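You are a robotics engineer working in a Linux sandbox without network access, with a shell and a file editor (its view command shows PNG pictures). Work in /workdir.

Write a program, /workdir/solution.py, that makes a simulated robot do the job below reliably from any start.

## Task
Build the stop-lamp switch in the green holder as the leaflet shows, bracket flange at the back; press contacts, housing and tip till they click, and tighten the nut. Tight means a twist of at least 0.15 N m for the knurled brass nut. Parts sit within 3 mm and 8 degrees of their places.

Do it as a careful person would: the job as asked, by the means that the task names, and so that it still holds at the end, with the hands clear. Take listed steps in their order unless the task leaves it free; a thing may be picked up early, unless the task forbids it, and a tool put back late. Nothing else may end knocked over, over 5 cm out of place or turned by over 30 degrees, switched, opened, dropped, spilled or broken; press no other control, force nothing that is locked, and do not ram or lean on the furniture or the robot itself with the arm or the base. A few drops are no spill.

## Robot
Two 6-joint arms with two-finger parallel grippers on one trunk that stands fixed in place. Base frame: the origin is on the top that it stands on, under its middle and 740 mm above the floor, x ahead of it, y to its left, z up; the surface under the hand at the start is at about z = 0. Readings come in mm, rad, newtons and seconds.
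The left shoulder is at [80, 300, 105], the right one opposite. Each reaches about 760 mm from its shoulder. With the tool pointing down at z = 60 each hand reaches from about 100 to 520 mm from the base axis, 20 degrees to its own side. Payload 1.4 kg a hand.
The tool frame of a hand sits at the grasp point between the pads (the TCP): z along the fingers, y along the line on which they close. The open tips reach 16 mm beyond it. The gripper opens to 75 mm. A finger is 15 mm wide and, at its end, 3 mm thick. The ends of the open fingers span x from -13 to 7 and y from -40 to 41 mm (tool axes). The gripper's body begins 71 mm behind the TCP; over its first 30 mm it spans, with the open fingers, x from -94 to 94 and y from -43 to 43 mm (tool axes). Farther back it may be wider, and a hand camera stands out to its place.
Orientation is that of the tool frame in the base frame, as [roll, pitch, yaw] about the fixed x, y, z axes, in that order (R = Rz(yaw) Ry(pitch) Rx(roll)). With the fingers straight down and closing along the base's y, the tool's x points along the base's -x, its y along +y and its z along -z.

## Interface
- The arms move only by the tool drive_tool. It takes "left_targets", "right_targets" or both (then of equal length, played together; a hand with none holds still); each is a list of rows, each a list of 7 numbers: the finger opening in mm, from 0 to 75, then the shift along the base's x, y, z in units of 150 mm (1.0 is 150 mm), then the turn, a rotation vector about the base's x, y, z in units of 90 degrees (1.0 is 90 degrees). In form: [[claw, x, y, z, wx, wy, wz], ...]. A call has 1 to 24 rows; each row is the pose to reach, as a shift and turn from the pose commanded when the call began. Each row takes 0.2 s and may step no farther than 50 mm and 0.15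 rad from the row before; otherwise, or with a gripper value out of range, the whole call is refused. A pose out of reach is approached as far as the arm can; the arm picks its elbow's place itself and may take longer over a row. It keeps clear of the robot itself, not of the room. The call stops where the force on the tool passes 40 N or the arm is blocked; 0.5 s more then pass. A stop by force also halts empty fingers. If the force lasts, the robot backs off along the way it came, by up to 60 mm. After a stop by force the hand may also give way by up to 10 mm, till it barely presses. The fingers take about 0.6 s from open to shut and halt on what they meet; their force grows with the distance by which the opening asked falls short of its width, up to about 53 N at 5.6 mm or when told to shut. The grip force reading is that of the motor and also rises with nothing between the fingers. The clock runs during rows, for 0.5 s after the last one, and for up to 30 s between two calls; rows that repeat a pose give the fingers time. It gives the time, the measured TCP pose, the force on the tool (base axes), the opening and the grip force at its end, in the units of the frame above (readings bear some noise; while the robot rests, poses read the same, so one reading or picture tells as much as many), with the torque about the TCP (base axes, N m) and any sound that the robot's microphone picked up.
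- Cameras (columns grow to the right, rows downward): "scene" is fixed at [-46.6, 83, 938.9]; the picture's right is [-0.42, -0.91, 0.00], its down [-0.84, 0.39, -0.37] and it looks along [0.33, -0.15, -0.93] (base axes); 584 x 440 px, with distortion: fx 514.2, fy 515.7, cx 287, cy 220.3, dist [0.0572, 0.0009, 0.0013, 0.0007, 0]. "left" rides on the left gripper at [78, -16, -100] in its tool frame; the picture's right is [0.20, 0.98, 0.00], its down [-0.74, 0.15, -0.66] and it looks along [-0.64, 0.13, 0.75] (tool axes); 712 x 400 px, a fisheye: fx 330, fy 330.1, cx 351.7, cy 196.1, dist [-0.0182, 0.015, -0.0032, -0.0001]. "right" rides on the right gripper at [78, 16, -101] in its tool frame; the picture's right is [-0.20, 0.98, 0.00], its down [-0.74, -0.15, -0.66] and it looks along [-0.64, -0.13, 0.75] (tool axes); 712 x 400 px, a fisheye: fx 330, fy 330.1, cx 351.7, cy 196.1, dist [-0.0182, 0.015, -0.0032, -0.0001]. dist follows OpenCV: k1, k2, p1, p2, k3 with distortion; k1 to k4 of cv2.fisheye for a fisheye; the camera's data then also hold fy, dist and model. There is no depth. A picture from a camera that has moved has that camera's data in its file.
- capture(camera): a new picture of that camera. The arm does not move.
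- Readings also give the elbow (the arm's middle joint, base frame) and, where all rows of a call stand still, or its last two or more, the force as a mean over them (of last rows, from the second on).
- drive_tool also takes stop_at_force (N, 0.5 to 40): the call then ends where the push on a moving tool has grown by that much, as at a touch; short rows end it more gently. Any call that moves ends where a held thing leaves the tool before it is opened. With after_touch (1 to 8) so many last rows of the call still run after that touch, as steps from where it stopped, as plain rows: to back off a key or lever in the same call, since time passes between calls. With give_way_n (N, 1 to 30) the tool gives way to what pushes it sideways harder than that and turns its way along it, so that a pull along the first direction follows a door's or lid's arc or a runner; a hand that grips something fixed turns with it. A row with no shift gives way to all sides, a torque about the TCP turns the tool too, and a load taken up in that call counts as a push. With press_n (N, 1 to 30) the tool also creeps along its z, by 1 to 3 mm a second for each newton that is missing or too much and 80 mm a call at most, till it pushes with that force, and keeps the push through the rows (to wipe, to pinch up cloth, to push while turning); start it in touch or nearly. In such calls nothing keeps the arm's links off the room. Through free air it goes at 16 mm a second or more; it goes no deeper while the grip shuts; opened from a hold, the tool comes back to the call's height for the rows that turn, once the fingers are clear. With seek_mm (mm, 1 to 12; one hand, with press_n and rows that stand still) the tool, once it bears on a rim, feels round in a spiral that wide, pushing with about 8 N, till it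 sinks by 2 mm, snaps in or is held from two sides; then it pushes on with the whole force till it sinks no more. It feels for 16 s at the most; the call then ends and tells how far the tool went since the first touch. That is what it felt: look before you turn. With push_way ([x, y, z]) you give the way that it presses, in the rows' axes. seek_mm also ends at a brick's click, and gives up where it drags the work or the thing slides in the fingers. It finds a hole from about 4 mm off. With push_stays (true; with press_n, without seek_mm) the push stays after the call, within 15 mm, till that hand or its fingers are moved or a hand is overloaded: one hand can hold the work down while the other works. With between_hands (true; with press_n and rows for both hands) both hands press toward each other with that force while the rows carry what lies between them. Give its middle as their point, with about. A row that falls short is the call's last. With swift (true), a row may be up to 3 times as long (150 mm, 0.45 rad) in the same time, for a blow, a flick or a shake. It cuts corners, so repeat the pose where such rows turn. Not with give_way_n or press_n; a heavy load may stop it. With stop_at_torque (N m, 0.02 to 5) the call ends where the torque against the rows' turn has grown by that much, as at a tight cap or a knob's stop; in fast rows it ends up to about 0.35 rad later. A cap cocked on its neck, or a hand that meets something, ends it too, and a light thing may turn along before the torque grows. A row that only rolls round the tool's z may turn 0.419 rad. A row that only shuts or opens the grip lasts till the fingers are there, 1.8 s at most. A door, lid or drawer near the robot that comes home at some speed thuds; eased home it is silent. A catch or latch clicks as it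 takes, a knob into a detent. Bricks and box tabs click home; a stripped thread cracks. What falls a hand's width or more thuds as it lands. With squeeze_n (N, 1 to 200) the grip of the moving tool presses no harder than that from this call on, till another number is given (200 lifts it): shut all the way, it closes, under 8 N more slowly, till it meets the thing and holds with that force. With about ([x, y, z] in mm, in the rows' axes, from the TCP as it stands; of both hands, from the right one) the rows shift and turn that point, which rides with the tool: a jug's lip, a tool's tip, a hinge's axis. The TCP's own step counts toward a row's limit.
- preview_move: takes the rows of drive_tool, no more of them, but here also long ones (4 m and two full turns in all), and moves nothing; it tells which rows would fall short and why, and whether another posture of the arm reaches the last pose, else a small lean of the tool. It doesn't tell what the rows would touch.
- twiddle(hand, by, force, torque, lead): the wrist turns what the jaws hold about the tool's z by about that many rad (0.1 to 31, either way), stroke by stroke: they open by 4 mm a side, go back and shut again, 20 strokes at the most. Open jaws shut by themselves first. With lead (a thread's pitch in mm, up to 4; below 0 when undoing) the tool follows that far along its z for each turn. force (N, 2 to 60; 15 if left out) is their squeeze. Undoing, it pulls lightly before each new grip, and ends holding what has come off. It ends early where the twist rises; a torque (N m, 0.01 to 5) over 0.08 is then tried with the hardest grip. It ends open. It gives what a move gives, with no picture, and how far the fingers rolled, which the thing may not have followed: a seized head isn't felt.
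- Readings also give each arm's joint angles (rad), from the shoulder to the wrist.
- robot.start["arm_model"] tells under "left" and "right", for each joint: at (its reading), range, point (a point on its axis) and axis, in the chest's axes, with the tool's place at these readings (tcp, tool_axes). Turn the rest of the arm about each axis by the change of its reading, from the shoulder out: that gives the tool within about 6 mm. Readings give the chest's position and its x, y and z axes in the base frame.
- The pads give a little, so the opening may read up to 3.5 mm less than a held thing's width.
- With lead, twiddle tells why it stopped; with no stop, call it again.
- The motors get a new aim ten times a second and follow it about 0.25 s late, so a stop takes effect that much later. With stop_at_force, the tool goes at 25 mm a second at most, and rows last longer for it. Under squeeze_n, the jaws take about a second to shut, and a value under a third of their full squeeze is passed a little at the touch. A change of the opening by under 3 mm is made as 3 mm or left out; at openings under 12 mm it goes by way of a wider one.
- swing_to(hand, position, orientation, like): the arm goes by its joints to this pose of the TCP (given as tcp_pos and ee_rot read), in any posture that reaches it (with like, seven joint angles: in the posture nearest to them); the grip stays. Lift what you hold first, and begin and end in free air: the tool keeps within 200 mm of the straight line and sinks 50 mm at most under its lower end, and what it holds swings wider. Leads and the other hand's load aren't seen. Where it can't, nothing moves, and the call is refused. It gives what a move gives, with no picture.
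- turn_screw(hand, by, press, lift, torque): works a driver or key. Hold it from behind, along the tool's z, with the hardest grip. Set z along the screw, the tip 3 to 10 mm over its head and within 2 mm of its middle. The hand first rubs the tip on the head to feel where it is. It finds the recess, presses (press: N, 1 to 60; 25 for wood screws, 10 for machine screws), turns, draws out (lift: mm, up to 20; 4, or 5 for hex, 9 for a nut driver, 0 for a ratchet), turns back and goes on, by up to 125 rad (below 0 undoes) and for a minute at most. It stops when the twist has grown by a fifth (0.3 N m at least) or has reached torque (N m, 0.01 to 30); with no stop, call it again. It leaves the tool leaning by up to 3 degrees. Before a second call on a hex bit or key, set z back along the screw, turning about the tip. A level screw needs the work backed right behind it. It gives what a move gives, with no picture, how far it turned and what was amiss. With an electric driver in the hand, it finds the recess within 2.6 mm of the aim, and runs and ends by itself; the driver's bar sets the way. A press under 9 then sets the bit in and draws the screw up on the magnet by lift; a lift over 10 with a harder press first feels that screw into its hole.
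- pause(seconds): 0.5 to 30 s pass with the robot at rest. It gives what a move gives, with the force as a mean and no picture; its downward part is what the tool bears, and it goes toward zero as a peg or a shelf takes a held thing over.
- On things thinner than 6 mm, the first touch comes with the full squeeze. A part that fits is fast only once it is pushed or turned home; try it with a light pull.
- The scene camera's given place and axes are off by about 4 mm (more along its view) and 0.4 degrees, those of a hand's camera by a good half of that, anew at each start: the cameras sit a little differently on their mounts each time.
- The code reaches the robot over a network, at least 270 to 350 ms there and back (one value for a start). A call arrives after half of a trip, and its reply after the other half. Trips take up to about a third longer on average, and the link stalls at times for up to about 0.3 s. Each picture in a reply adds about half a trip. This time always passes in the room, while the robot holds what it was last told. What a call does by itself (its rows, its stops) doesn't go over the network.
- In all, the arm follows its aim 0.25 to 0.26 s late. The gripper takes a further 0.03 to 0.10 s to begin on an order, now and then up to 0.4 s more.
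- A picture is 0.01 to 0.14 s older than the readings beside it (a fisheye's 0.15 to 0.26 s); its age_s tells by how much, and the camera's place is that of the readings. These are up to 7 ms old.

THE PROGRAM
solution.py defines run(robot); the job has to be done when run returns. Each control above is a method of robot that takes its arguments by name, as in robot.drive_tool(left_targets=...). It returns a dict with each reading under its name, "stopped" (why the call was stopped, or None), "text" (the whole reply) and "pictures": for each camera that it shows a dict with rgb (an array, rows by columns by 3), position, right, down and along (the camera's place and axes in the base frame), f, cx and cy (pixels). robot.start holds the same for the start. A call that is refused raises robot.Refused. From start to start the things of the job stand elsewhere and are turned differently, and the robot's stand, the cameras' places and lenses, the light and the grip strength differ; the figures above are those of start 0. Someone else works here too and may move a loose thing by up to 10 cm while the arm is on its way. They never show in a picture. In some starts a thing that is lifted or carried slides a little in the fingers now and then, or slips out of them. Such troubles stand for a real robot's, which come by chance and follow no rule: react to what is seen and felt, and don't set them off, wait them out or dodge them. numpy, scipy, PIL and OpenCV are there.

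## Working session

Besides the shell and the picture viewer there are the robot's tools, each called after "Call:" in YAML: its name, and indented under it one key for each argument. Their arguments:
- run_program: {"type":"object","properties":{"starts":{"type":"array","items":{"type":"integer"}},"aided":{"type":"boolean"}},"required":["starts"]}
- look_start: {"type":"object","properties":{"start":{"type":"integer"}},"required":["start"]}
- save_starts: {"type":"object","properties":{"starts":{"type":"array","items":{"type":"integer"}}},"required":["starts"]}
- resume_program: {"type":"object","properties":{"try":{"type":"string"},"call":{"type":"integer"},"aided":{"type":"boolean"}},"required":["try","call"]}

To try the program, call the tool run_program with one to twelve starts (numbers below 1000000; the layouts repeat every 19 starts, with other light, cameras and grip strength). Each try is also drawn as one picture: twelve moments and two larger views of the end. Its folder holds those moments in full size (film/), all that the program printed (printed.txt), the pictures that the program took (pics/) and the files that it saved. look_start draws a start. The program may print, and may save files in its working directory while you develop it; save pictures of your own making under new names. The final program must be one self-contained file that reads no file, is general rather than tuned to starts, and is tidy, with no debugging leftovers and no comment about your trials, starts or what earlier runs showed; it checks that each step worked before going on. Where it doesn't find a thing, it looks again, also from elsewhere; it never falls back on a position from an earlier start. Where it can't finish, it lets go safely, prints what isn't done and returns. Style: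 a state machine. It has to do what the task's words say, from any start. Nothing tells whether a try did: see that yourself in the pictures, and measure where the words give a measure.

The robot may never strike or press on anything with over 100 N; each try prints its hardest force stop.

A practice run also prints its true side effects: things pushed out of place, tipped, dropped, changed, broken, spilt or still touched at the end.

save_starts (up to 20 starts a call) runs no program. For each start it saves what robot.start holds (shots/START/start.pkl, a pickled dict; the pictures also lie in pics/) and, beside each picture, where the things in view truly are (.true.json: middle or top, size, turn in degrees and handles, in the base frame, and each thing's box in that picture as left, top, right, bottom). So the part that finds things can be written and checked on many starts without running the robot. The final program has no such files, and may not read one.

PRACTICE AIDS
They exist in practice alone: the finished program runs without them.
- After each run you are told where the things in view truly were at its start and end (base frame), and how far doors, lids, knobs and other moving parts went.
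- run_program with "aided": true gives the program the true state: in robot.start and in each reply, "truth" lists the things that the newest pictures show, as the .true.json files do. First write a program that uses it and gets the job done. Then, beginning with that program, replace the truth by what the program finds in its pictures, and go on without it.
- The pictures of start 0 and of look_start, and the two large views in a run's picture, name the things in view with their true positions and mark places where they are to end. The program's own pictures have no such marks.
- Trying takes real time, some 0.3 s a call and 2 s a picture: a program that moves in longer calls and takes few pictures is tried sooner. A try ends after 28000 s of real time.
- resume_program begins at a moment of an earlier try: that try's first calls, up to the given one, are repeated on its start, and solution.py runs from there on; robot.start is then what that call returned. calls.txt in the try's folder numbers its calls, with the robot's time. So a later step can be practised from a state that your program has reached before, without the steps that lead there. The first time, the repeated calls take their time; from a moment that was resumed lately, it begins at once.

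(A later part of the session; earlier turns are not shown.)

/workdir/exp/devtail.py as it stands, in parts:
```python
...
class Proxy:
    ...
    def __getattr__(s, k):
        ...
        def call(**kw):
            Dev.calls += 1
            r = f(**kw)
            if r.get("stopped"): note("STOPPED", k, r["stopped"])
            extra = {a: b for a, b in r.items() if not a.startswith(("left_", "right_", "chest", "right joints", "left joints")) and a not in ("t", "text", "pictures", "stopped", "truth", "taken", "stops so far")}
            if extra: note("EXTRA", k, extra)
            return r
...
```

Call:
run_program:
  starts: [38,39,41,43,46,52,53,61,66]

```text
start 38: the program ran to its end; ended at 1486 s after 695 calls; force stops 7, the hardest at 55 N; side effects: none; picture: runs/027_start38/film.png
truly, at the start (base frame, mm): white terminal base middle [326.0, 42.0, 14.0], turned -48.0 degrees; steel spring middle [312.0, -24.0, 7.0], turned 172.0 degrees; yellow slider middle [349.0, -142.0, 8.0], turned -131.0 degrees; black plunger middle [297.0, -14.0, 20.0], turned -107.0 degrees; pedal bracket middle [216.0, -108.0, 2.0], turned 18.0 degrees; steel washer middle [265.0, -223.0, 6.0], turned -98.0 degrees; blue switch housing middle [300.0, -320.0, 26.0], turned 179.0 degrees; knurled brass nut middle [157.0, -307.0, 5.0], turned -72.0 degrees; red rubber tip middle [428.0, -273.0, 6.0], turned 157.0 degrees; fifth switch plunger middle [405.0, 286.0, 31.0], slid to 0.0 (shut 0.0, open 8.0); white door switch middle [402.0, 287.0, 8.0], turned -20.0 degrees; sixth switch plunger middle [406.0, 225.0, 31.0], slid to 0.0 (shut 0.0, open 8.0); third switch plunger middle [325.0, 286.0, 31.0], slid to 0.0 (shut 0.0, open 8.0);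 white door switch middle [402.0, 224.0, 8.0], turned 7.0 degrees; white door switch middle [322.0, 287.0, 8.0], turned -20.0 degrees; fourth switch plunger middle [326.0, 224.0, 31.0], slid to 0.0 (shut 0.0, open 8.0)
truly, at the end (base frame, mm): white terminal base middle [318.0, -80.0, 25.0], turned 90.0 degrees; black plunger middle [318.0, -80.0, 69.0], turned 175.0 degrees; pedal bracket middle [151.0, -78.0, 16.0], turned -71.0 degrees; steel washer middle [265.0, -223.0, 6.0], turned -98.0 degrees; blue switch housing middle [318.0, -80.0, 51.0], turned -90.0 degrees; knurled brass nut middle [157.0, -307.0, 5.0], turned -72.0 degrees; red rubber tip middle [428.0, -273.0, 6.0], turned 157.0 degrees; first switch plunger middle [246.0, 289.0, 31.0], slid to 0.0 (shut 0.0, open 8.0); white door switch middle [242.0, 289.0, 8.0], turned 13.0 degrees; third switch plunger middle [325.0, 286.0, 31.0], slid to 0.0 (shut 0.0, open 8.0); white door switch middle [322.0, 287.0, 8.0], turned -20.0 degrees; second switch plunger middle [246.0, 224.0, 31.0], slid to 0.0 (shut 0.0, open 8.0); white door switch middle [242.0, 224.0, 8.0], turned 1.0 degrees; fourth switch plunger middle [326.0, 224.0, 31.0], slid to 0.0 (shut 0.0, open 8.0); white door switch middle [322.0, 224.0, 8.0], turned -4.0 degrees; fifth switch plunger middle [405.0, 286.0, 31.0], slid to 0.0 (shut 0.0, open 8.0)
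truly, parts that move: fifth switch plunger slides from 0 (shut) to 8 (open) mm: 0 at the start, 0 to 0 on the way, 0 at the end; sixth switch plunger slides from 0 (shut) to 8 (open) mm: 0 at the start, 0 to 0 on the way, 0 at the end; third switch plunger slides from 0 (shut) to 8 (open) mm: 0 at the start, 0 to 0 on the way, 0 at the end; fourth switch plunger slides from 0 (shut) to 8 (open) mm: 0 at the start, 0 to 0 on the way, 0 at the end; first switch plunger slides from 0 (shut) to 8 (open) mm: 0 at the start, 0 to 0 on the way, 0 at the end; second switch plunger slides from 0 (shut) to 8 (open) mm: 0 at the start, 0 to 0 on the way, 0 at the end
bracket: stopped in row 5 (right hand): the held thing left the tool; the commanded pose is now the measured one
bracket: the fingers can't get down beside it
bracket: stopped in row 3 (right hand): the force on the tool passed its limit at 43 N (the readings are from after the stop); the commanded pose is now the measured one
bracket: stopped in row 3 (right hand): the force on the tool passed its limit at 41 N (the readings are from after the stop); the commanded pose is now the measured one
bracket: stopped in row 3 (right hand): the force on the tool passed its limit at 42 N (the readings are from after the stop); the commanded pose is now the measured one
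bracket: stopped in row 6 (right hand): the force on the tool passed its limit at 54 N (the readings are from after the stop); the commanded pose is now the measured one
bracket: stopped in row 6 (right hand): the force on the tool passed its limit at 48 N (the readings are from after the stop); the commanded pose is now the measured one
bracket: stopped in row 6 (right hand): the force on the tool passed its limit at 55 N (the readings are from after the stop); the commanded pose is now the measured one
bracket: stopped in row 6 (right hand): the force on the tool passed its limit at 51 N (the readings are from after the stop); the commanded pose is now the measured one
bracket: the way there is blocked
bracket: the way there is blocked
Not done: bracket, washer, nut, tip

start 39: the program ran to its end; ended at 1311 s after 776 calls; force stops 0; side effects: none; picture: runs/027_start39/film.png
truly, at the start (base frame, mm): white terminal base middle [363.0, -43.0, 14.0], turned 69.0 degrees; steel spring middle [358.0, 44.0, 7.0], turned 178.0 degrees; yellow slider middle [410.0, 160.0, 8.0], turned -40.0 degrees; black plunger middle [309.0, -36.0, 28.0], turned -43.0 degrees; pedal bracket middle [106.0, -115.0, 2.0], turned 40.0 degrees; steel washer middle [270.0, -228.0, 6.0], turned -99.0 degrees; brass contact middle [263.0, 97.0, 20.0], turned -90.0 degrees; blue switch housing middle [247.0, -88.0, 26.0], turned -145.0 degrees; knurled brass nut middle [326.0, -176.0, 5.0], turned 153.0 degrees; red rubber tip middle [317.0, -325.0, 6.0], turned 109.0 degrees; fifth switch plunger middle [405.0, 286.0, 31.0], slid to 0.0 (shut 0.0, open 8.0); white door switch middle [402.0, 287.0, 8.0], turned -20.0 degrees; sixth switch plunger middle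 [406.0, 225.0, 31.0], slid to 0.0 (shut 0.0, open 8.0); third switch plunger middle [325.0, 286.0, 31.0], slid to 0.0 (shut 0.0, open 8.0); white door switch middle [402.0, 224.0, 8.0], turned 7.0 degrees; white door switch middle [322.0, 287.0, 8.0], turned -20.0 degrees
truly, at the end (base frame, mm): white terminal base middle [318.0, -80.0, 25.0], turned 89.0 degrees; black plunger middle [318.0, -80.0, 69.0], turned -76.0 degrees; pedal bracket middle [320.0, -80.0, 51.0], turned -92.0 degrees; steel washer middle [318.0, -80.0, 63.0], turned -66.0 degrees; blue switch housing middle [318.0, -80.0, 51.0], turned -90.0 degrees; knurled brass nut middle [318.0, -80.0, 69.0], turned 24.0 degrees; red rubber tip middle [318.0, -80.0, 88.0], turned 80.0 degrees; first switch plunger middle [246.0, 289.0, 31.0], slid to 0.0 (shut 0.0, open 8.0); white door switch middle [242.0, 289.0, 8.0], turned 13.0 degrees; third switch plunger middle [325.0, 286.0, 31.0], slid to 0.0 (shut 0.0, open 8.0); white door switch middle [322.0, 287.0, 8.0], turned -20.0 degrees; second switch plunger middle [246.0, 224.0, 31.0], slid to 0.0 (shut 0.0, open 8.0); white door switch middle [242.0, 224.0, 8.0], turned 1.0 degrees; fourth switch plunger middle [326.0, 224.0, 31.0], slid to 0.0 (shut 0.0, open 8.0); white door switch middle [322.0, 224.0, 8.0], turned -4.0 degrees; fifth switch plunger middle [405.0, 286.0, 31.0], slid to 0.0 (shut 0.0, open 8.0)
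truly, parts that move: fifth switch plunger slides from 0 (shut) to 8 (open) mm: 0 at the start, 0 to 0 on the way, 0 at the end; sixth switch plunger slides from 0 (shut) to 8 (open) mm: 0 at the start, 0 to 0 on the way, 0 at the end; third switch plunger slides from 0 (shut) to 8 (open) mm: 0 at the start, 0 to 0 on the way, 0 at the end; first switch plunger slides from 0 (shut) to 8 (open) mm: 0 at the start, 0 to 0 on the way, 0 at the end; second switch plunger slides from 0 (shut) to 8 (open) mm: 0 at the start, 0 to 0 on the way, 0 at the end; fourth switch plunger slides from 0 (shut) to 8 (open) mm: 0 at the start, 0 to 0 on the way, 0 at the end
nut: tightened with 0.21 N m
The switch is built.

start 41: the program ran to its end; ended at 1385 s after 767 calls; force stops 0; side effects: none; picture: runs/027_start41/film.png
truly, at the start (base frame, mm): white terminal base middle [186.0, -186.0, 14.0], turned -16.0 degrees; steel spring middle [255.0, -49.0, 7.0], turned -43.0 degrees; yellow slider middle [213.0, 143.0, 8.0], turned 58.0 degrees; black plunger middle [409.0, -145.0, 20.0], turned -74.0 degrees; pedal bracket middle [321.0, 13.0, 2.0], turned -171.0 degrees; steel washer middle [261.0, -227.0, 6.0], turned -88.0 degrees; brass contact middle [263.0, 97.0, 20.0], turned -90.0 degrees; brass contact middle [263.0, 59.0, 20.0], turned -90.0 degrees; blue switch housing middle [390.0, 104.0, 26.0], turned -85.0 degrees; knurled brass nut middle [314.0, -338.0, 5.0], turned 99.0 degrees; red rubber tip middle [334.0, 101.0, 6.0], turned 12.0 degrees; fifth switch plunger middle [405.0, 286.0, 31.0], slid to 0.0 (shut 0.0, open 8.0); white door switch middle [402.0, 287.0, 8.0], turned -20.0 degrees; sixth switch plunger middle [406.0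, 225.0, 31.0], slid to 0.0 (shut 0.0, open 8.0); third switch plunger middle [325.0, 286.0, 31.0], slid to 0.0 (shut 0.0, open 8.0); white door switch middle [402.0, 224.0, 8.0], turned 7.0 degrees
truly, at the end (base frame, mm): white terminal base middle [318.0, -80.0, 25.0], turned 90.0 degrees; black plunger middle [318.0, -80.0, 69.0], turned -107.0 degrees; pedal bracket middle [319.0, -80.0, 51.0], turned -91.0 degrees; steel washer middle [318.0, -80.0, 63.0], turned 116.0 degrees; blue switch housing middle [318.0, -80.0, 51.0], turned -90.0 degrees; knurled brass nut middle [318.0, -80.0, 69.0], turned 44.0 degrees; red rubber tip middle [318.0, -80.0, 88.0], turned 147.0 degrees; first switch plunger middle [246.0, 289.0, 31.0], slid to 0.0 (shut 0.0, open 8.0); white door switch middle [242.0, 289.0, 8.0], turned 13.0 degrees; white door switch middle [322.0, 287.0, 8.0], turned -20.0 degrees; second switch plunger middle [246.0, 224.0, 31.0], slid to 0.0 (shut 0.0, open 8.0); white door switch middle [242.0, 224.0, 8.0], turned 1.0 degrees; fourth switch plunger middle [326.0, 224.0, 31.0], slid to 0.0 (shut 0.0, open 8.0); white door switch middle [322.0, 224.0, 8.0], turned -4.0 degrees; white door switch middle [402.0, 287.0, 8.0], turned -20.0 degrees; white door switch middle [402.0, 224.0, 8.0], turned 7.0 degrees
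truly, parts that move: fifth switch plunger slides from 0 (shut) to 8 (open) mm: 0 at the start, 0 to 0 on the way, 0 at the end; sixth switch plunger slides from 0 (shut) to 8 (open) mm: 0 at the start, 0 to 0 on the way, 0 at the end; third switch plunger slides from 0 (shut) to 8 (open) mm: 0 at the start, 0 to 0 on the way, 0 at the end; first switch plunger slides from 0 (shut) to 8 (open) mm: 0 at the start, 0 to 0 on the way, 0 at the end; second switch plunger slides from 0 (shut) to 8 (open) mm: 0 at the start, 0 to 0 on the way, 0 at the end; fourth switch plunger slides from 0 (shut) to 8 (open) mm: 0 at the start, 0 to 0 on the way, 0 at the end
nut: tightened with 0.22 N m
The switch is built.

start 43: the program ran to its end; ended at 1309 s after 775 calls; force stops 0; side effects: none; picture: runs/027_start43/film.png
truly, at the start (base frame, mm): white terminal base middle [337.0, -140.0, 14.0], turned 148.0 degrees; steel spring middle [325.0, 17.0, 7.0], turned -159.0 degrees; yellow slider middle [308.0, -311.0, 8.0], turned 25.0 degrees; black plunger middle [331.0, -229.0, 20.0], turned -83.0 degrees; pedal bracket middle [240.0, -131.0, 2.0], turned -159.0 degrees; steel washer middle [261.0, -213.0, 6.0], turned -82.0 degrees; brass contact middle [263.0, 97.0, 20.0], turned -90.0 degrees; brass contact middle [263.0, 59.0, 20.0], turned -90.0 degrees; blue switch housing middle [192.0, 2.0, 26.0], turned 12.0 degrees; knurled brass nut middle [378.0, -209.0, 5.0], turned -85.0 degrees; red rubber tip middle [385.0, -381.0, 6.0], turned -154.0 degrees; fifth switch plunger middle [405.0, 286.0, 31.0], slid to 0.0 (shut 0.0, open 8.0); white door switch middle [402.0, 287.0, 8.0], turned -20.0 degrees; sixth switch plunger middle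 [406.0, 225.0, 31.0], slid to 0.0 (shut 0.0, open 8.0); third switch plunger middle [325.0, 286.0, 31.0], slid to 0.0 (shut 0.0, open 8.0); white door switch middle [402.0, 224.0, 8.0], turned 7.0 degrees
truly, at the end (base frame, mm): white terminal base middle [318.0, -80.0, 25.0], turned 91.0 degrees; black plunger middle [318.0, -80.0, 69.0], turned 162.0 degrees; pedal bracket middle [320.0, -80.0, 51.0], turned -94.0 degrees; steel washer middle [318.0, -80.0, 63.0], turned -68.0 degrees; blue switch housing middle [318.0, -80.0, 51.0], turned 90.0 degrees; knurled brass nut middle [318.0, -80.0, 69.0], turned 99.0 degrees; red rubber tip middle [318.0, -80.0, 88.0], turned 101.0 degrees; sixth switch plunger middle [406.0, 225.0, 31.0], slid to 0.0 (shut 0.0, open 8.0); white door switch middle [402.0, 224.0, 8.0], turned 7.0 degrees; leaflet middle [557.0, 430.0, 133.0], turned -90.0 degrees; leaflet middle [559.0, -71.0, 133.0], turned -106.0 degrees
truly, parts that move: fifth switch plunger slides from 0 (shut) to 8 (open) mm: 0 at the start, 0 to 0 on the way, 0 at the end; sixth switch plunger slides from 0 (shut) to 8 (open) mm: 0 at the start, 0 to 0 on the way, 0 at the end; third switch plunger slides from 0 (shut) to 8 (open) mm: 0 at the start, 0 to 0 on the way, 0 at the end; first switch plunger slides from 0 (shut) to 8 (open) mm: 0 at the start, 0 to 0 on the way, 0 at the end; second switch plunger slides from 0 (shut) to 8 (open) mm: 0 at the start, 0 to 0 on the way, 0 at the end; fourth switch plunger slides from 0 (shut) to 8 (open) mm: 0 at the start, 0 to 0 on the way, 0 at the end
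spring: it stops short of its seat
nut: tightened with 0.23 N m
The switch is built.

start 46: the program ran to its end; ended at 1284 s after 580 calls; force stops 0; side effects: none; picture: runs/027_start46/film.png
truly, at the start (base frame, mm): white terminal base middle [381.0, -145.0, 14.0], turned 73.0 degrees; yellow slider middle [238.0, -59.0, 8.0], turned 90.0 degrees; black plunger middle [277.0, -165.0, 25.0], turned 65.0 degrees; pedal bracket middle [128.0, -170.0, 2.0], turned -97.0 degrees; steel washer middle [263.0, -246.0, 18.0], turned -91.0 degrees; brass contact middle [263.0, 97.0, 20.0], turned -90.0 degrees; blue switch housing middle [313.0, -315.0, 26.0], turned 113.0 degrees; knurled brass nut middle [164.0, -72.0, 5.0], turned -149.0 degrees; red rubber tip middle [330.0, -257.0, 6.0], turned 143.0 degrees; fifth switch plunger middle [405.0, 286.0, 31.0], slid to 0.0 (shut 0.0, open 8.0); white door switch middle [402.0, 287.0, 8.0], turned -20.0 degrees; sixth switch plunger middle [406.0, 225.0, 31.0], slid to 0.0 (shut 0.0, open 8.0); third switch plunger middle [325.0, 286.0, 31.0], slid to 0.0 (shut 0.0, open 8.0); white door switch middle [402.0, 224.0, 8.0], turned 7.0 degrees; white door switch middle [322.0, 287.0, 8.0], turned -20.0 degrees; fourth switch plunger middle [326.0, 224.0, 31.0], slid to 0.0 (shut 0.0, open 8.0)
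truly, at the end (base frame, mm): white terminal base middle [318.0, -80.0, 25.0], turned 90.0 degrees; steel spring middle [168.0, -58.0, 4.0], turned 174.0 degrees; yellow slider middle [238.0, -59.0, 8.0], turned 90.0 degrees; black plunger middle [277.0, -165.0, 25.0], turned 65.0 degrees; pedal bracket middle [128.0, -170.0, 2.0], turned -97.0 degrees; steel washer middle [263.0, -246.0, 18.0], turned -91.0 degrees; brass contact middle [318.0, -71.0, 29.0], turned -91.0 degrees; brass contact middle [318.0, -89.0, 29.0], turned -92.0 degrees; blue switch housing middle [313.0, -315.0, 26.0], turned 113.0 degrees; knurled brass nut middle [167.0, -90.0, 5.0], turned -164.0 degrees; red rubber tip middle [330.0, -257.0, 6.0], turned 143.0 degrees; first switch plunger middle [246.0, 289.0, 31.0], slid to 0.0 (shut 0.0, open 8.0); white door switch middle [242.0, 289.0, 8.0], turned 13.0 degrees; third switch plunger middle [325.0, 286.0, 31.0], slid to 0.0 (shut 0.0, open 8.0); white door switch middle [322.0, 287.0, 8.0], turned -20.0 degrees; second switch plunger middle [246.0, 224.0, 31.0], slid to 0.0 (shut 0.0, open 8.0)
truly, parts that move: fifth switch plunger slides from 0 (shut) to 8 (open) mm: 0 at the start, 0 to 0 on the way, 0 at the end; sixth switch plunger slides from 0 (shut) to 8 (open) mm: 0 at the start, 0 to 0 on the way, 0 at the end; third switch plunger slides from 0 (shut) to 8 (open) mm: 0 at the start, 0 to 0 on the way, 0 at the end; fourth switch plunger slides from 0 (shut) to 8 (open) mm: 0 at the start, 0 to 0 on the way, 0 at the end; first switch plunger slides from 0 (shut) to 8 (open) mm: 0 at the start, 0 to 0 on the way, 0 at the end; second switch plunger slides from 0 (shut) to 8 (open) mm: 0 at the start, 0 to 0 on the way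, 0 at the end
spring: it isn't where it was
spring: the fingers didn't close on it as planned
spring: the fingers didn't close on it as planned
spring: it is nowhere to be seen
spring: it is nowhere to be seen
Not done: spring, slider, plunger, housing, bracket, washer, nut, tip

start 52: the program ran to its end; ended at 1366 s after 793 calls; force stops 0; side effects: none; picture: runs/027_start52/film.png
truly, at the start (base frame, mm): white terminal base middle [196.0, -19.0, 14.0], turned -27.0 degrees; steel spring middle [311.0, -238.0, 7.0], turned -58.0 degrees; yellow slider middle [368.0, -140.0, 8.0], turned -44.0 degrees; black plunger middle [222.0, -242.0, 20.0], turned 126.0 degrees; pedal bracket middle [266.0, -135.0, 4.0], turned 51.0 degrees; steel washer middle [270.0, -228.0, 6.0], turned -96.0 degrees; brass contact middle [263.0, 97.0, 20.0], turned -90.0 degrees; blue switch housing middle [365.0, -252.0, 26.0], turned 124.0 degrees; knurled brass nut middle [386.0, 9.0, 5.0], turned 6.0 degrees; red rubber tip middle [332.0, -170.0, 6.0], turned 63.0 degrees; fifth switch plunger middle [405.0, 286.0, 31.0], slid to 0.0 (shut 0.0, open 8.0); white door switch middle [402.0, 287.0, 8.0], turned -20.0 degrees; sixth switch plunger middle [406.0, 225.0, 31.0], slid to 0.0 (shut 0.0, open 8.0); third switch plunger middle [325.0, 286.0, 31.0], slid to 0.0 (shut 0.0, open 8.0); white door switch middle [402.0, 224.0, 8.0], turned 7.0 degrees; white door switch middle [322.0, 287.0, 8.0], turned -20.0 degrees
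truly, at the end (base frame, mm): white terminal base middle [318.0, -80.0, 25.0], turned 89.0 degrees; black plunger middle [318.0, -80.0, 69.0], turned -17.0 degrees; pedal bracket middle [320.0, -81.0, 51.0], turned -91.0 degrees; steel washer middle [318.0, -80.0, 63.0], turned -58.0 degrees; blue switch housing middle [318.0, -80.0, 51.0], turned -91.0 degrees; knurled brass nut middle [318.0, -80.0, 69.0], turned -59.0 degrees; red rubber tip middle [318.0, -80.0, 88.0], turned 17.0 degrees; white door switch middle [242.0, 289.0, 8.0], turned 13.0 degrees; white door switch middle [322.0, 287.0, 8.0], turned -20.0 degrees; white door switch middle [242.0, 224.0, 8.0], turned 1.0 degrees; white door switch middle [322.0, 224.0, 8.0], turned -4.0 degrees; white door switch middle [402.0, 287.0, 8.0], turned -20.0 degrees; white door switch middle [402.0, 224.0, 8.0], turned 7.0 degrees; leaflet middle [557.0, 430.0, 133.0], turned -90.0 degrees; leaflet middle [565.0, -89.0, 133.0], turned -85.0 degrees
truly, parts that move: fifth switch plunger slides from 0 (shut) to 8 (open) mm: 0 at the start, 0 to 0 on the way, 0 at the end; sixth switch plunger slides from 0 (shut) to 8 (open) mm: 0 at the start, 0 to 0 on the way, 0 at the end; third switch plunger slides from 0 (shut) to 8 (open) mm: 0 at the start, 0 to 0 on the way, 0 at the end; first switch plunger slides from 0 (shut) to 8 (open) mm: 0 at the start, 0 to 0 on the way, 0 at the end; second switch plunger slides from 0 (shut) to 8 (open) mm: 0 at the start, 0 to 0 on the way, 0 at the end; fourth switch plunger slides from 0 (shut) to 8 (open) mm: 0 at the start, 0 to 0 on the way, 0 at the end
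nut: tightened with 0.27 N m
The switch is built.

start 53: the program ran to its end; ended at 1388 s after 803 calls; force stops 0; side effects: none; picture: runs/027_start53/film.png
truly, at the start (base frame, mm): white terminal base middle [322.0, 72.0, 14.0], turned 134.0 degrees; steel spring middle [281.0, -27.0, 7.0], turned 176.0 degrees; yellow slider middle [276.0, -119.0, 8.0], turned 22.0 degrees; black plunger middle [188.0, -45.0, 20.0], turned -148.0 degrees; pedal bracket middle [250.0, -350.0, 2.0], turned -81.0 degrees; steel washer middle [255.0, -215.0, 6.0], turned -98.0 degrees; brass contact middle [263.0, 97.0, 20.0], turned -90.0 degrees; blue switch housing middle [361.0, -6.0, 26.0], turned -106.0 degrees; knurled brass nut middle [322.0, -384.0, 5.0], turned -147.0 degrees; red rubber tip middle [177.0, -168.0, 6.0], turned -14.0 degrees; fifth switch plunger middle [405.0, 286.0, 31.0], slid to 0.0 (shut 0.0, open 8.0); white door switch middle [402.0, 287.0, 8.0], turned -20.0 degrees; sixth switch plunger middle [406.0, 225.0, 31.0], slid to 0.0 (shut 0.0, open 8.0); third switch plunger middle [325.0, 286.0, 31.0], slid to 0.0 (shut 0.0, open 8.0); white door switch middle [402.0, 224.0, 8.0], turned 7.0 degrees; white door switch middle [322.0, 287.0, 8.0], turned -20.0 degrees
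truly, at the end (base frame, mm): white terminal base middle [318.0, -80.0, 25.0], turned -90.0 degrees; black plunger middle [318.0, -80.0, 69.0], turned 167.0 degrees; pedal bracket middle [320.0, -80.0, 51.0], turned -94.0 degrees; steel washer middle [319.0, -80.0, 63.0], turned -141.0 degrees; blue switch housing middle [318.0, -80.0, 51.0], turned -90.0 degrees; knurled brass nut middle [318.0, -80.0, 69.0], turned 82.0 degrees; red rubber tip middle [318.0, -80.0, 88.0], turned -121.0 degrees; first switch plunger middle [246.0, 289.0, 31.0], slid to 0.0 (shut 0.0, open 8.0); white door switch middle [242.0, 289.0, 8.0], turned 13.0 degrees; third switch plunger middle [325.0, 286.0, 31.0], slid to 0.0 (shut 0.0, open 8.0); white door switch middle [322.0, 287.0, 8.0], turned -20.0 degrees; second switch plunger middle [246.0, 224.0, 31.0], slid to 0.0 (shut 0.0, open 8.0); white door switch middle [242.0, 224.0, 8.0], turned 1.0 degrees; fourth switch plunger middle [326.0, 224.0, 31.0], slid to 0.0 (shut 0.0, open 8.0); white door switch middle [322.0, 224.0, 8.0], turned -4.0 degrees; fifth switch plunger middle [405.0, 286.0, 31.0], slid to 0.0 (shut 0.0, open 8.0)
truly, parts that move: fifth switch plunger slides from 0 (shut) to 8 (open) mm: 0 at the start, 0 to 0 on the way, 0 at the end; sixth switch plunger slides from 0 (shut) to 8 (open) mm: 0 at the start, 0 to 0 on the way, 0 at the end; third switch plunger slides from 0 (shut) to 8 (open) mm: 0 at the start, 0 to 0 on the way, 0 at the end; first switch plunger slides from 0 (shut) to 8 (open) mm: 0 at the start, 0 to 0 on the way, 0 at the end; second switch plunger slides from 0 (shut) to 8 (open) mm: 0 at the start, 0 to 0 on the way, 0 at the end; fourth switch plunger slides from 0 (shut) to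 8 (open) mm: 0 at the start, 0 to 0 on the way, 0 at the end
nut: tightened with 0.24 N m
The switch is built.

start 61: the program ran to its end; ended at 1609 s after 894 calls; force stops 0; side effects: none; picture: runs/027_start61/film.png
truly, at the start (base frame, mm): white terminal base middle [259.0, -76.0, 14.0], turned -100.0 degrees; steel spring middle [449.0, 103.0, 7.0], turned -69.0 degrees; yellow slider middle [339.0, 132.0, 8.0], turned -16.0 degrees; black plunger middle [318.0, -292.0, 20.0], turned -94.0 degrees; pedal bracket middle [157.0, -112.0, 2.0], turned -68.0 degrees; steel washer middle [263.0, -247.0, 18.0], turned -90.0 degrees; blue switch housing middle [274.0, -378.0, 26.0], turned -118.0 degrees; knurled brass nut middle [350.0, -153.0, 5.0], turned -120.0 degrees; red rubber tip middle [375.0, 8.0, 6.0], turned -87.0 degrees; fifth switch plunger middle [405.0, 286.0, 31.0], slid to 0.0 (shut 0.0, open 8.0); white door switch middle [402.0, 287.0, 8.0], turned -20.0 degrees; sixth switch plunger middle [406.0, 225.0, 31.0], slid to 0.0 (shut 0.0, open 8.0); third switch plunger middle [325.0, 286.0, 31.0], slid to 0.0 (shut 0.0, open 8.0); white door switch middle [402.0, 224.0, 8.0], turned 7.0 degrees; white door switch middle [322.0, 287.0, 8.0], turned -20.0 degrees; fourth switch plunger middle [326.0, 224.0, 31.0], slid to 0.0 (shut 0.0, open 8.0)
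truly, at the end (base frame, mm): white terminal base middle [318.0, -80.0, 25.0], turned -90.0 degrees; black plunger middle [318.0, -80.0, 69.0], turned -170.0 degrees; pedal bracket middle [320.0, -80.0, 51.0], turned -87.0 degrees; steel washer middle [318.0, -80.0, 63.0], turned -62.0 degrees; blue switch housing middle [318.0, -80.0, 51.0], turned -90.0 degrees; knurled brass nut middle [318.0, -80.0, 69.0], turned -173.0 degrees; red rubber tip middle [318.0, -80.0, 88.0], turned -147.0 degrees; first switch plunger middle [246.0, 289.0, 31.0], slid to 0.0 (shut 0.0, open 8.0); white door switch middle [242.0, 289.0, 8.0], turned 13.0 degrees; third switch plunger middle [325.0, 286.0, 31.0], slid to 0.0 (shut 0.0, open 8.0); white door switch middle [322.0, 287.0, 8.0], turned -20.0 degrees; second switch plunger middle [246.0, 224.0, 31.0], slid to 0.0 (shut 0.0, open 8.0); white door switch middle [242.0, 224.0, 8.0], turned 1.0 degrees; fourth switch plunger middle [326.0, 224.0, 31.0], slid to 0.0 (shut 0.0, open 8.0); white door switch middle [322.0, 224.0, 8.0], turned -4.0 degrees; fifth switch plunger middle [405.0, 286.0, 31.0], slid to 0.0 (shut 0.0, open 8.0)
truly, parts that move: fifth switch plunger slides from 0 (shut) to 8 (open) mm: 0 at the start, 0 to 0 on the way, 0 at the end; sixth switch plunger slides from 0 (shut) to 8 (open) mm: 0 at the start, 0 to 0 on the way, 0 at the end; third switch plunger slides from 0 (shut) to 8 (open) mm: 0 at the start, 0 to 0 on the way, 0 at the end; fourth switch plunger slides from 0 (shut) to 8 (open) mm: 0 at the start, 0 to 0 on the way, 0 at the end; first switch plunger slides from 0 (shut) to 8 (open) mm: 0 at the start, 0 to 0 on the way, 0 at the end; second switch plunger slides from 0 (shut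) to 8 (open) mm: 0 at the start, 0 to 0 on the way, 0 at the end
housing: it isn't where it was
housing: it isn't where it was
housing: it isn't where it was
nut: tightened with 0.28 N m
The switch is built.

start 66: the program ran to its end; ended at 1426 s after 815 calls; force stops 0; side effects: none; picture: runs/027_start66/film.png
truly, at the start (base frame, mm): white terminal base middle [243.0, 171.0, 14.0], turned 35.0 degrees; steel spring middle [325.0, 124.0, 7.0], turned 8.0 degrees; yellow slider middle [177.0, 44.0, 8.0], turned -138.0 degrees; black plunger middle [331.0, -12.0, 20.0], turned -156.0 degrees; pedal bracket middle [285.0, -192.0, 17.0], turned -47.0 degrees; steel washer middle [263.0, -247.0, 18.0], turned -90.0 degrees; brass contact middle [263.0, 97.0, 20.0], turned -90.0 degrees; blue switch housing middle [159.0, -251.0, 26.0], turned -142.0 degrees; knurled brass nut middle [416.0, -218.0, 5.0], turned 135.0 degrees; red rubber tip middle [346.0, 70.0, 6.0], turned -24.0 degrees; fifth switch plunger middle [405.0, 286.0, 31.0], slid to 0.0 (shut 0.0, open 8.0); white door switch middle [402.0, 287.0, 8.0], turned -20.0 degrees; sixth switch plunger middle [406.0, 225.0, 31.0], slid to 0.0 (shut 0.0, open 8.0); third switch plunger middle [325.0, 286.0, 31.0], slid to 0.0 (shut 0.0, open 8.0); white door switch middle [402.0, 224.0, 8.0], turned 7.0 degrees; white door switch middle [322.0, 287.0, 8.0], turned -20.0 degrees
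truly, at the end (base frame, mm): white terminal base middle [318.0, -80.0, 25.0], turned 89.0 degrees; black plunger middle [318.0, -80.0, 69.0], turned 35.0 degrees; pedal bracket middle [320.0, -80.0, 51.0], turned -94.0 degrees; steel washer middle [318.0, -81.0, 63.0], turned -117.0 degrees; blue switch housing middle [318.0, -80.0, 51.0], turned -91.0 degrees; knurled brass nut middle [318.0, -80.0, 69.0], turned 67.0 degrees; red rubber tip middle [318.0, -80.0, 88.0], turned 111.0 degrees; white door switch middle [242.0, 289.0, 8.0], turned 13.0 degrees; white door switch middle [322.0, 287.0, 8.0], turned -20.0 degrees; white door switch middle [242.0, 224.0, 8.0], turned 1.0 degrees; white door switch middle [322.0, 224.0, 8.0], turned -4.0 degrees; white door switch middle [402.0, 287.0, 8.0], turned -20.0 degrees; white door switch middle [402.0, 224.0, 8.0], turned 7.0 degrees; leaflet middle [557.0, 430.0, 133.0], turned -90.0 degrees; leaflet middle [575.0, -30.0, 133.0], turned -85.0 degrees
truly, parts that move: fifth switch plunger slides from 0 (shut) to 8 (open) mm: 0 at the start, 0 to 0 on the way, 0 at the end; sixth switch plunger slides from 0 (shut) to 8 (open) mm: 0 at the start, 0 to 0 on the way, 0 at the end; third switch plunger slides from 0 (shut) to 8 (open) mm: 0 at the start, 0 to 0 on the way, 0 at the end; first switch plunger slides from 0 (shut) to 8 (open) mm: 0 at the start, 0 to 0 on the way, 0 at the end; second switch plunger slides from 0 (shut) to 8 (open) mm: 0 at the start, 0 to 0 on the way, 0 at the end; fourth switch plunger slides from 0 (shut) to 8 (open) mm: 0 at the start, 0 to 0 on the way, 0 at the end
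nut: tightened with 0.23 N m
The switch is built.
```

```bash
cd /workdir; W=260 ./lg 027 38 | sed -n '/== find bracket/,$p' | head -90
```

```text
[428] == find bracket t=669 cpu=69 mem=286
[428] way 4.5 594 3 {right <-99.4 -33.9 7.8 t34 y108> c2.3 lean26 cl-162 w26 o35 d0.0 tip[19.5  0.  -1.6]} {right <0.6 -0.7 60.0 t0 y3> c2.2 lean8 cl93 w26 o31 d1.5 tip[19.5  0.  -1.6]}
[429] EXTRA drive_tool {'head pan, tilt': [-0.204, 0.998]}
[430] EXTRA drive_tool {'head pan, tilt': [-0.204, 0.998]}
[431] sight 0.93 True (-0.3 -0.7 1.4 | -0.0 -0.2 -0.3)
[432] EXTRA drive_tool {'head pan, tilt': [-0.204, 0.998]}
[432] take 9.8 (-1.2 -0.2 -0.7 | -0.1 0.2 -0.1)
[433] sight 0.86 True (0.1 0.5 0.9 | -0.2 -0.1 -0.3)
[434] EXTRA drive_tool {'head pan, tilt': [-0.204, 0.998]}
[434] take 1.0 (-0.7 0.0 0.4 | -0.2 0.1 0.1)
[435] sight 0.86 True (0.0 0.2 0.7 | -0.0 -0.1 -0.1)
[436] EXTRA drive_tool {'head pan, tilt': [-0.204, 0.998]}
[437] EXTRA drive_tool {'head pan, tilt': [-0.204, 0.998]}
[438] EXTRA drive_tool {'head pan, tilt': [-0.204, 0.998]}
[439] EXTRA drive_tool {'head pan, tilt': [-0.204, 0.998]}
[440] EXTRA drive_tool {'head pan, tilt': [-0.204, 0.998]}
[441] EXTRA drive_tool {'head pan, tilt': [-0.204, 0.998]}
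[441] take 0.0 (-0.5 0.2 -0.0 | 0.1 0.1 -0.1)
[442] EXTRA drive_tool {'head pan, tilt': [-0.204, 0.998]}
[442] shut 25.1 26 36.4
[443] EXTRA drive_tool {'head pan, tilt': [-0.204, 0.998]}
[444] weigh 1 0.95 0.92 170 (-0.3 -0.1 0.2 | -0.3 -0.6 -0.1) 25.1
[444] carry {right <0.6 -0.7 60.0 t0 y3> c2.2 lean8 cl93 w26 o31 d1.5 tip[19.5  0.  -1.6]}
[445] STOPPED drive_tool stopped in row 5 (right hand): the held thing left the tool; the commanded pose is now the measured one
[445] EXTRA drive_tool {'head pan, tilt': [-0.204, 0.998], 'stopped in row 5 (right hand)': 'the held thing left the tool; the commanded pose is now the measured one'}
[445] TROUBLE align stopped in row 5 (right hand): the held thing left the tool; the commanded pose is now the measured one
[445] == recover bracket t=701 cpu=72 mem=286
[446] EXTRA drive_tool {'head pan, tilt': [-0.204, 0.998]}
[447] EXTRA drive_tool {'head pan, tilt': [-0.204, 0.998]}
[447] == audit bracket t=704 cpu=72 mem=286
[448] EXTRA drive_tool {'head pan, tilt': [-0.204, 0.998]}
[450] EXTRA drive_tool {'head pan, tilt': [-0.204, 0.998]}
[451] EXTRA drive_tool {'head pan, tilt': [-0.204, 0.998]}
[452] check bracket 0.26 0.0 235 (-2.2 -0.2 -0.2 | 0.0 2.8 -2.1) <-1.7 -0.9 59.8 t3 y1>
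[452] check bracket 0.26 0.0 343 (-2.2 -0.7 5.4 | 0.5 1.5 0.5) <-1.6 -1.4 65.4 t2 y3>
[452] == find bracket t=713 cpu=73 mem=286
[453] EXTRA drive_tool {'head pan, tilt': [-0.204, 0.998]}
[454] locate bracket 0 []
[455] EXTRA drive_tool {'head pan, tilt': [-0.204, 0.998]}
[456] locate bracket 2 [(0.69, '<-53.2 51.6 2.0 t180 y-179>'), (0.22, '<-92.1 -356.8 7.8 t34 y81>')]
[457] EXTRA drive_tool {'head pan, tilt': [-0.204, 0.998]}
[459] EXTRA drive_tool {'head pan, tilt': [-0.204, 0.998]}
[460] leaning 0.74 0.75 <-53.5 51.3 2.5 t179 y180>
[460] inspect bracket 0.74 <-53.3 51.2 2.0 t180 y180>
[460] way 32.1 315615 114 {right <-53.3 51.2 2.0 t180 y180> c6.8 lean45 cl-90 w26 o35 d0.0 tip[14.4  0.  -8.3]} {right <-172.8 12.3 13.9 t84 y-60> c13.3 lean51 cl-150 w26 o35 d0.0 tip[14.4  0.  -8.3]} {right <-171.4 9.8 7.8 t34 y-60> c0.0 lean4 cl-150 w26 o35 
[461] EXTRA drive_tool {'head pan, tilt': [-0.204, 0.998]}
[462] EXTRA drive_tool {'head pan, tilt': [-0.204, 0.998]}
[463] register right 1 0.82 1329 (-0.3 0.6 -3.7 | -0.2 -0.1 -0.0)
[463] sight 0.77 True (-0.2 -0.1 0.6 | 0.1 -0.5 -0.1)
[464] EXTRA drive_tool {'head pan, tilt': [-0.204, 0.998]}
[464] take 20.3 (-1.5 0.5 0.1 | 0.2 -0.4 -0.2)
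[465] sight 0.77 True (-0.0 0.0 0.7 | 0.1 -0.2 0.1)
[466] EXTRA drive_tool {'head pan, tilt': [-0.204, 0.998]}
[467] EXTRA drive_tool {'head pan, tilt': [-0.204, 0.998]}
[467] take 1.0 (-0.6 1.7 -6.5 | 0.8 1.4 -0.2)
[467] TROUBLE take the fingers can't get down beside it
[467] == recover bracket t=780 cpu=116 mem=460
[468] EXTRA drive_tool {'head pan, tilt': [-0.204, 0.998]}
[469] EXTRA drive_tool {'head pan, tilt': [-0.204, 0.998]}
[469] == audit bracket t=785 cpu=116 mem=460
[470] EXTRA drive_tool {'head pan, tilt': [-0.204, 0.998]}
[472] EXTRA drive_tool {'head pan, tilt': [-0.204, 0.998]}
[473] check bracket 0.23 0.0 174 (-0.5 0.1 -0.8 | -0.1 -1.0 -0.1) <0.1 -0.6 59.2 t1 y3>
[473] check bracket 0.09 0.0 311 (-0.1 -0.5 6.0 | 0.3 0.6 -0.8) <0.5 -1.2 66.1 t1 y2>
[473] == find bracket t=794 cpu=118 mem=460
[474] EXTRA drive_tool {'head pan, tilt': [-0.204, 0.998]}
[475] locate bracket 1 [(0.81, '<-53.4 51.7 2.0 t180 y-180>')]
[476] EXTRA drive_tool {'head pan, tilt': [-0.204, 0.998]}
[478] EXTRA drive_tool {'head pan, tilt': [-0.204, 0.998]}
[479] inspect bracket 0.76 <-53.3 51.2 2.0 t180 y179>
[479] way 34.7 315744 264 {right <-53.3 51.2 2.0 t180 y179> c9.4 lean45 cl-91 w26 o35 d0.0 tip[14.4  0.  -8.3]} {right <-172.8 12.3 13.9 t84 y-60> c13.3 lean51 cl-150 w26 o35 d0.0 tip[14.4  0.  -8.3]} {right <-171.4 9.8 7.8 t34 y-60> c0.0 lean4 cl-150 w26 o35 
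[480] EXTRA drive_tool {'head pan, tilt': [-0.204, 0.998]}
[481] EXTRA drive_tool {'head pan, tilt': [-0.204, 0.998]}
[482] register right 2 0.81 1333 (-1.5 1.0 -3.1 | -0.1 -0.1 0.1)
[482] sight 0.77 True (-0.2 -0.1 0.6 | 0.1 -0.6 0.3)
[483] EXTRA drive_tool {'head pan, tilt': [-0.204, 0.998]}
[483] take 20.3 (-0.8 0.6 0.8 | -0.0 -0.0 0.0)
[484] sight 0.78 True (0.0 -0.0 0.5 | 0.1 -0.0 -0.0)
[485] EXTRA drive_tool {'head pan, tilt': [-0.204, 0.998]}
[486] STOPPED drive_tool stopped in row 3 (right hand): the force on the tool passed its limit at 43 N (the readings are from after the stop); the commanded pose is now the measured one
[486] EXTRA drive_tool {'head pan, tilt': [-0.204, 0.998], 'stopped in row 3 (right hand)': 'the force on the tool passed its limit at 43 N (the readings are from after the stop); the commanded pose is now the measured one'}
[486] TROUBLE take stopped in row 3 (right hand): the force on the tool passed its limit at 43 N (the readings are from after the stop); the commanded pose is now the measured one
[486] == recover bracket t=845 cpu=143 mem=460
[487] EXTRA drive_tool {'head pan, tilt': [-0.204, 0.998]}
[488] EXTRA drive_tool {'head pan, tilt': [-0.204, 0.998]}
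[488] == audit bracket t=850 cpu=143 mem=460
[489] EXTRA drive_tool {'head pan, tilt': [-0.204, 0.998]}
[491] EXTRA drive_tool {'head pan, tilt': [-0.204, 0.998]}
[492] EXTRA drive_tool {'head pan, tilt': [-0.204, 0.998]}
[493] check bracket 0.33 0.0 235 (-0.1 0.2 -0.9 | 0.3 1.2 -1.6) <0.5 -0.5 59.2 t1 y1>
```

```bash
cd /workdir && grep -c "head pan" runs/02[4-7]*/log.txt | grep -v ":0"; grep -n "head pan" runs/027_start38/log.txt | sed -n '1p;$p'; grep -o "tilt': \[[^]]*\]" runs/027_start38/log.txt | sort | uniq -c; sed -i 's/"truth", "taken", "stops so far")/"truth", "taken", "stops so far", "head pan, tilt")/' exp/devtail.py; W=300 ./lg 027 38 | grep -v "EXTRA" | sed -n '/^\[493\]/,$p' | grep -v "check\|audit\|locate\|recover\|STOPPED" | cut -c1-290 | head -90
```

```text
runs/027_start38/log.txt:506
1:[1] EXTRA drive_tool {'head pan, tilt': [-0.204, 0.998]}
1037:[695] EXTRA drive_tool {'head pan, tilt': [-0.204, 0.998]}
    505 tilt': [-0.204, 0.998]
[493] == find bracket t=864 cpu=144 mem=460
[500] inspect bracket 0.77 <-53.4 51.2 2.0 t180 y180>
[500] way 37.2 315740 317 {right <-53.4 51.2 2.0 t180 y180> c11.9 lean45 cl-90 w26 o35 d0.0 tip[14.4  0.  -8.3]} {right <-172.8 12.3 13.9 t84 y-60> c13.3 lean51 cl-150 w26 o35 d0.0 tip[14.4  0.  -8.3]} {right <-171.4 9.8 7.8 t34 y-60> c0.0 lean4 cl-150 w26 o35 d0.0 tip[16.9  0.  -5.6]} {ri
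[503] register right 2 0.84 1324 (-1.5 1.0 -3.2 | -0.1 -0.1 0.1)
[503] sight 0.79 True (-0.0 -0.0 0.5 | -0.0 -0.3 0.0)
[504] take 20.3 (0.6 0.4 0.9 | 0.4 -0.3 -0.0)
[505] sight 0.77 True (-0.1 0.0 0.6 | 0.1 -0.2 0.1)
[507] TROUBLE take stopped in row 3 (right hand): the force on the tool passed its limit at 41 N (the readings are from after the stop); the commanded pose is now the measured one
[513] == find bracket t=936 cpu=173 mem=460
[519] inspect bracket 0.77 <-53.3 51.2 2.0 t180 y-180>
[519] way 39.7 315740 358 {right <-53.3 51.2 2.0 t180 y-180> c14.3 lean45 cl-90 w26 o35 d0.0 tip[14.4  0.  -8.3]} {right <-172.8 12.3 13.9 t84 y-60> c13.3 lean51 cl-150 w26 o35 d0.0 tip[14.4  0.  -8.3]} {right <-171.4 9.8 7.8 t34 y-60> c0.0 lean4 cl-150 w26 o35 d0.0 tip[16.9  0.  -5.6]} {r
[522] register right 2 0.83 1328 (-1.4 1.2 -3.3 | -0.2 -0.1 0.1)
[522] sight 0.77 True (-0.1 -0.0 0.5 | 0.1 -0.3 -0.3)
[524] take 20.3 (-0.4 -0.5 -0.9 | -0.4 0.3 0.3)
[525] sight 0.77 True (-0.1 -0.0 0.6 | 0.2 -0.2 0.1)
[527] TROUBLE take stopped in row 3 (right hand): the force on the tool passed its limit at 42 N (the readings are from after the stop); the commanded pose is now the measured one
[534] == find bracket t=1007 cpu=201 mem=460
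[540] inspect bracket 0.76 <-53.3 51.2 2.0 t180 y-180>
[540] way 40.6 315740 392 {right <-53.3 51.2 2.0 t180 y-180> c2.4 lean15 cl90 w26 o35 d0.0 tip[18.9  0.  -0.3]} {right <-168.4 10.4 2.0 t180 y-80> c5.5 lean15 cl-170 w26 o31 d0.7 tip[18.9  0.  -0.3]} {right <-168.4 10.4 2.0 t180 y-80> c7.4 lean45 cl10 w26 o35 d0.0 tip[15.8  0.  -9.7]} {rig
[542] sight 0.7 True (0.2 0.1 0.4 | -0.0 -0.3 -0.0)
[543] take 26.4 (-0.0 -0.6 0.4 | -0.1 0.1 0.5)
[544] sight 0.55 True (0.0 -0.1 0.5 | -0.1 -0.0 -0.0)
[546] moves 26:0.9,0.6,0.2
[547] moves 23:-0.1,-0.1,0.2
[548] moves 20:0.3,-0.2,-0.6
[549] moves 17:0.1,0.5,-0.1
[550] moves 14:0.5,0.6,-0.0
[551] moves 11:1.2,0.7,0.6
[552] moves 8:0.5,0.4,-0.3
[553] moves 5:0.0,0.1,0.0
[553] take 1.0 (-1.1 0.9 0.4 | -0.1 0.2 -0.0)
[554] sight 0.44 True (0.2 -0.3 -0.8 | 0.1 0.3 -1.3)
[560] take 0.0 (0.7 0.0 -1.0 | -0.2 0.0 0.1)
[561] moves 1:-0.2,-0.4,1.9(19N)
[561] ground 1.5714596342959837 [-3.   0.4 19.2]
[570] shut 25.4 26 37.1
[572] weigh 1 0.73 0.07 81 (-0.3 0.1 -0.7 | 0.4 -0.4 -0.5) 25.4
[572] carry {right <-168.4 10.4 2.0 t180 y-80> c5.5 lean15 cl-170 w26 o31 d0.7 tip[18.9  0.  -0.3]}
[572] == put_down bracket t=1088 cpu=231 mem=460
[574] weigh 1 0.87 0.08 81 (0.2 -0.0 -0.2 | -0.1 -0.0 0.0) 25.4
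[576] moves 8:-0.9,-0.6,-1.5
[577] moves 6:-0.2,-0.4,-0.4
[578] moves 5:-0.3,-0.4,0.3(4N)
[579] moves 4:-0.9,-0.4,0.8(6N)
[580] == find bracket t=1106 cpu=231 mem=460
[580] way 32.6 315696 176 {right <-168.4 10.4 2.0 t180 y-80> c7.3 lean45 cl10 w26 o35 d0.0 tip[14.4  0.  -8.3]} {right <-172.8 12.3 13.9 t84 y-60> c13.3 lean51 cl-150 w26 o35 d0.0 tip[14.4  0.  -8.3]} {right <-171.4 9.8 7.8 t34 y-60> c0.0 lean4 cl-150 w26 o35 d0.0 tip[16.9  0.  -5.6]} {rig
[583] sight 0.77 True (-0.2 0.3 2.0 | 0.2 0.0 0.5)
[584] take 20.3 (-1.0 -0.7 0.6 | 0.1 -0.3 0.1)
[585] sight 0.74 True (-0.2 0.2 1.5 | 0.1 0.1 0.0)
[586] TROUBLE take stopped in row 6 (right hand): the force on the tool passed its limit at 54 N (the readings are from after the stop); the commanded pose is now the measured one
[592] == find bracket t=1153 cpu=253 mem=460
[598] inspect bracket 0.78 <-167.8 11.3 2.0 t180 y-80>
[598] way 35.2 315606 232 {right <-167.8 11.3 2.0 t180 y-80> c9.8 lean45 cl10 w26 o35 d0.0 tip[14.4  0.  -8.3]} {right <-172.8 12.3 13.9 t84 y-60> c13.3 lean51 cl-150 w26 o35 d0.0 tip[14.4  0.  -8.3]} {right <-171.4 9.8 7.8 t34 y-60> c0.0 lean4 cl-150 w26 o35 d0.0 tip[16.9  0.  -5.6]} {rig
[600] sight 0.78 True (-0.7 -0.4 1.7 | 0.4 0.2 0.8)
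[601] take 20.3 (0.4 0.9 0.9 | 0.2 -0.4 0.1)
[602] register right 2 0.8 609 (0.6 0.2 2.1 | 0.1 -0.2 0.1)
[602] sight 0.76 True (-0.3 -0.0 1.4 | 0.1 0.1 0.1)
[603] TROUBLE take stopped in row 6 (right hand): the force on the tool passed its limit at 48 N (the readings are from after the stop); the commanded pose is now the measured one
[611] == find bracket t=1222 cpu=279 mem=460
[618] inspect bracket 0.78 <-167.7 11.3 2.0 t180 y-80>
[618] way 37.6 315606 245 {right <-167.7 11.3 2.0 t180 y-80> c12.2 lean45 cl10 w26 o35 d0.0 tip[14.4  0.  -8.3]} {right <-172.8 12.3 13.9 t84 y-60> c13.3 lean51 cl-150 w26 o35 d0.0 tip[14.4  0.  -8.3]} {right <-171.4 9.8 7.8 t34 y-60> c0.0 lean4 cl-150 w26 o35 d0.0 tip[16.9  0.  -5.6]} {ri
[620] sight 0.78 True (-0.9 -0.5 1.5 | 0.4 0.3 0.4)
[622] take 20.3 (0.6 -0.6 -0.7 | -0.4 0.1 -0.3)
[623] sight 0.77 True (-0.2 -0.0 1.6 | -0.1 0.1 -0.0)
[624] TROUBLE take stopped in row 6 (right hand): the force on the tool passed its limit at 55 N (the readings are from after the stop); the commanded pose is now the measured one
[631] == find bracket t=1287 cpu=303 mem=460
[637] inspect bracket 0.77 <-167.7 11.4 2.0 t180 y-80>
[637] way 40.1 315606 416 {right <-167.7 11.4 2.0 t180 y-80> c14.7 lean45 cl10 w26 o35 d0.0 tip[14.4  0.  -8.3]} {right <-172.8 12.3 13.9 t84 y-60> c13.3 lean51 cl-150 w26 o35 d0.0 tip[14.4  0.  -8.3]} {right <-171.4 9.8 7.8 t34 y-60> c0.0 lean4 cl-150 w26 o35 d0.0 tip[16.9  0.  -5.6]} {ri
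[638] anchor right [  6.3  20.7   9.1 -50.9 -17.8  22.8] , 0.0, 2.758, 0.707, 0.824, 1.972]
right_elbow: [-57.0, -357.1, 322.2]
right joints allow a turn about the tool's z of: [0.0, -4.538]
chest position: [0.0, 0.1, 104.9]
chest axes: [[1.0, 0.0, 0.0], [0.0, 1.0, 0.0], [0.0, 0.0, 1.0]]
head pan, tilt: [-0.204, 0.998]
stops so far: 6, the hardest at 55 N
[639] sight 0.77 True (-0.9 -0.5 1.6 | 0.3 0.1 0.2)
[643] take 20.3 (0.5 -0.2 -0.3 | -0.2 -0.1 -0.0)
[644] sight 0.77 True (-0.3 -0.0 1.6 | 0.1 0.2 0.1)
[645] TROUBLE take stopped in row 6 (right hand): the force on the tool passed its limit at 51 N (the readings are from after the stop); the commanded pose is now the measured one
[653] == find bracket t=1358 cpu=330 mem=460
[659] inspect bracket 0.8 <-167.8 11.3 2.0 t180 y-79>
[659] way 40.5 315606 593 {right <-167.8 11.3 2.0 t180 y-79> c4.9 lean37 cl-169 w26 o35 d0.0 tip[19.1  0.  -7.9]} {right <-168.4 10.4 17.8 t106 y-80> c11.4 lean36 cl-170 w26 o35 d3.3 tip[19.1  0.  -7.9]} {right <-167.6 5.6 18.0 t90 y-150> c3.3 lean30 cl-170 w26 o35 d0.0 tip[13.3  0.  -0.6]
[661] register right 1 0.84 727 (-0.0 0.9 -3.0 | 0.1 -0.1 -0.4)
[661] sight 0.75 True (-0.5 -0.3 -0.5 | -0.1 -0.1 -0.1)
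[662] take 19.8 (-0.2 1.0 0.6 | -0.0 -0.2 0.0)
[663] register right 1 0.86 638 (-1.1 1.1 -1.7 | -0.0 -0.4 0.2)
[663] sight 0.89 True (-0.2 -0.4 0.8 | -0.5 -0.2 0.0)
[665] take 1.0 (0.2 -0.1 -0.8 | 0.1 -0.0 -0.2)
[666] sight 0.84 True (0.0 -0.1 0.4 | -0.7 -0.3 0.0)
[669] take 0.0 (-0.0 -0.1 0.4 | 0.0 0.0 0.1)
```

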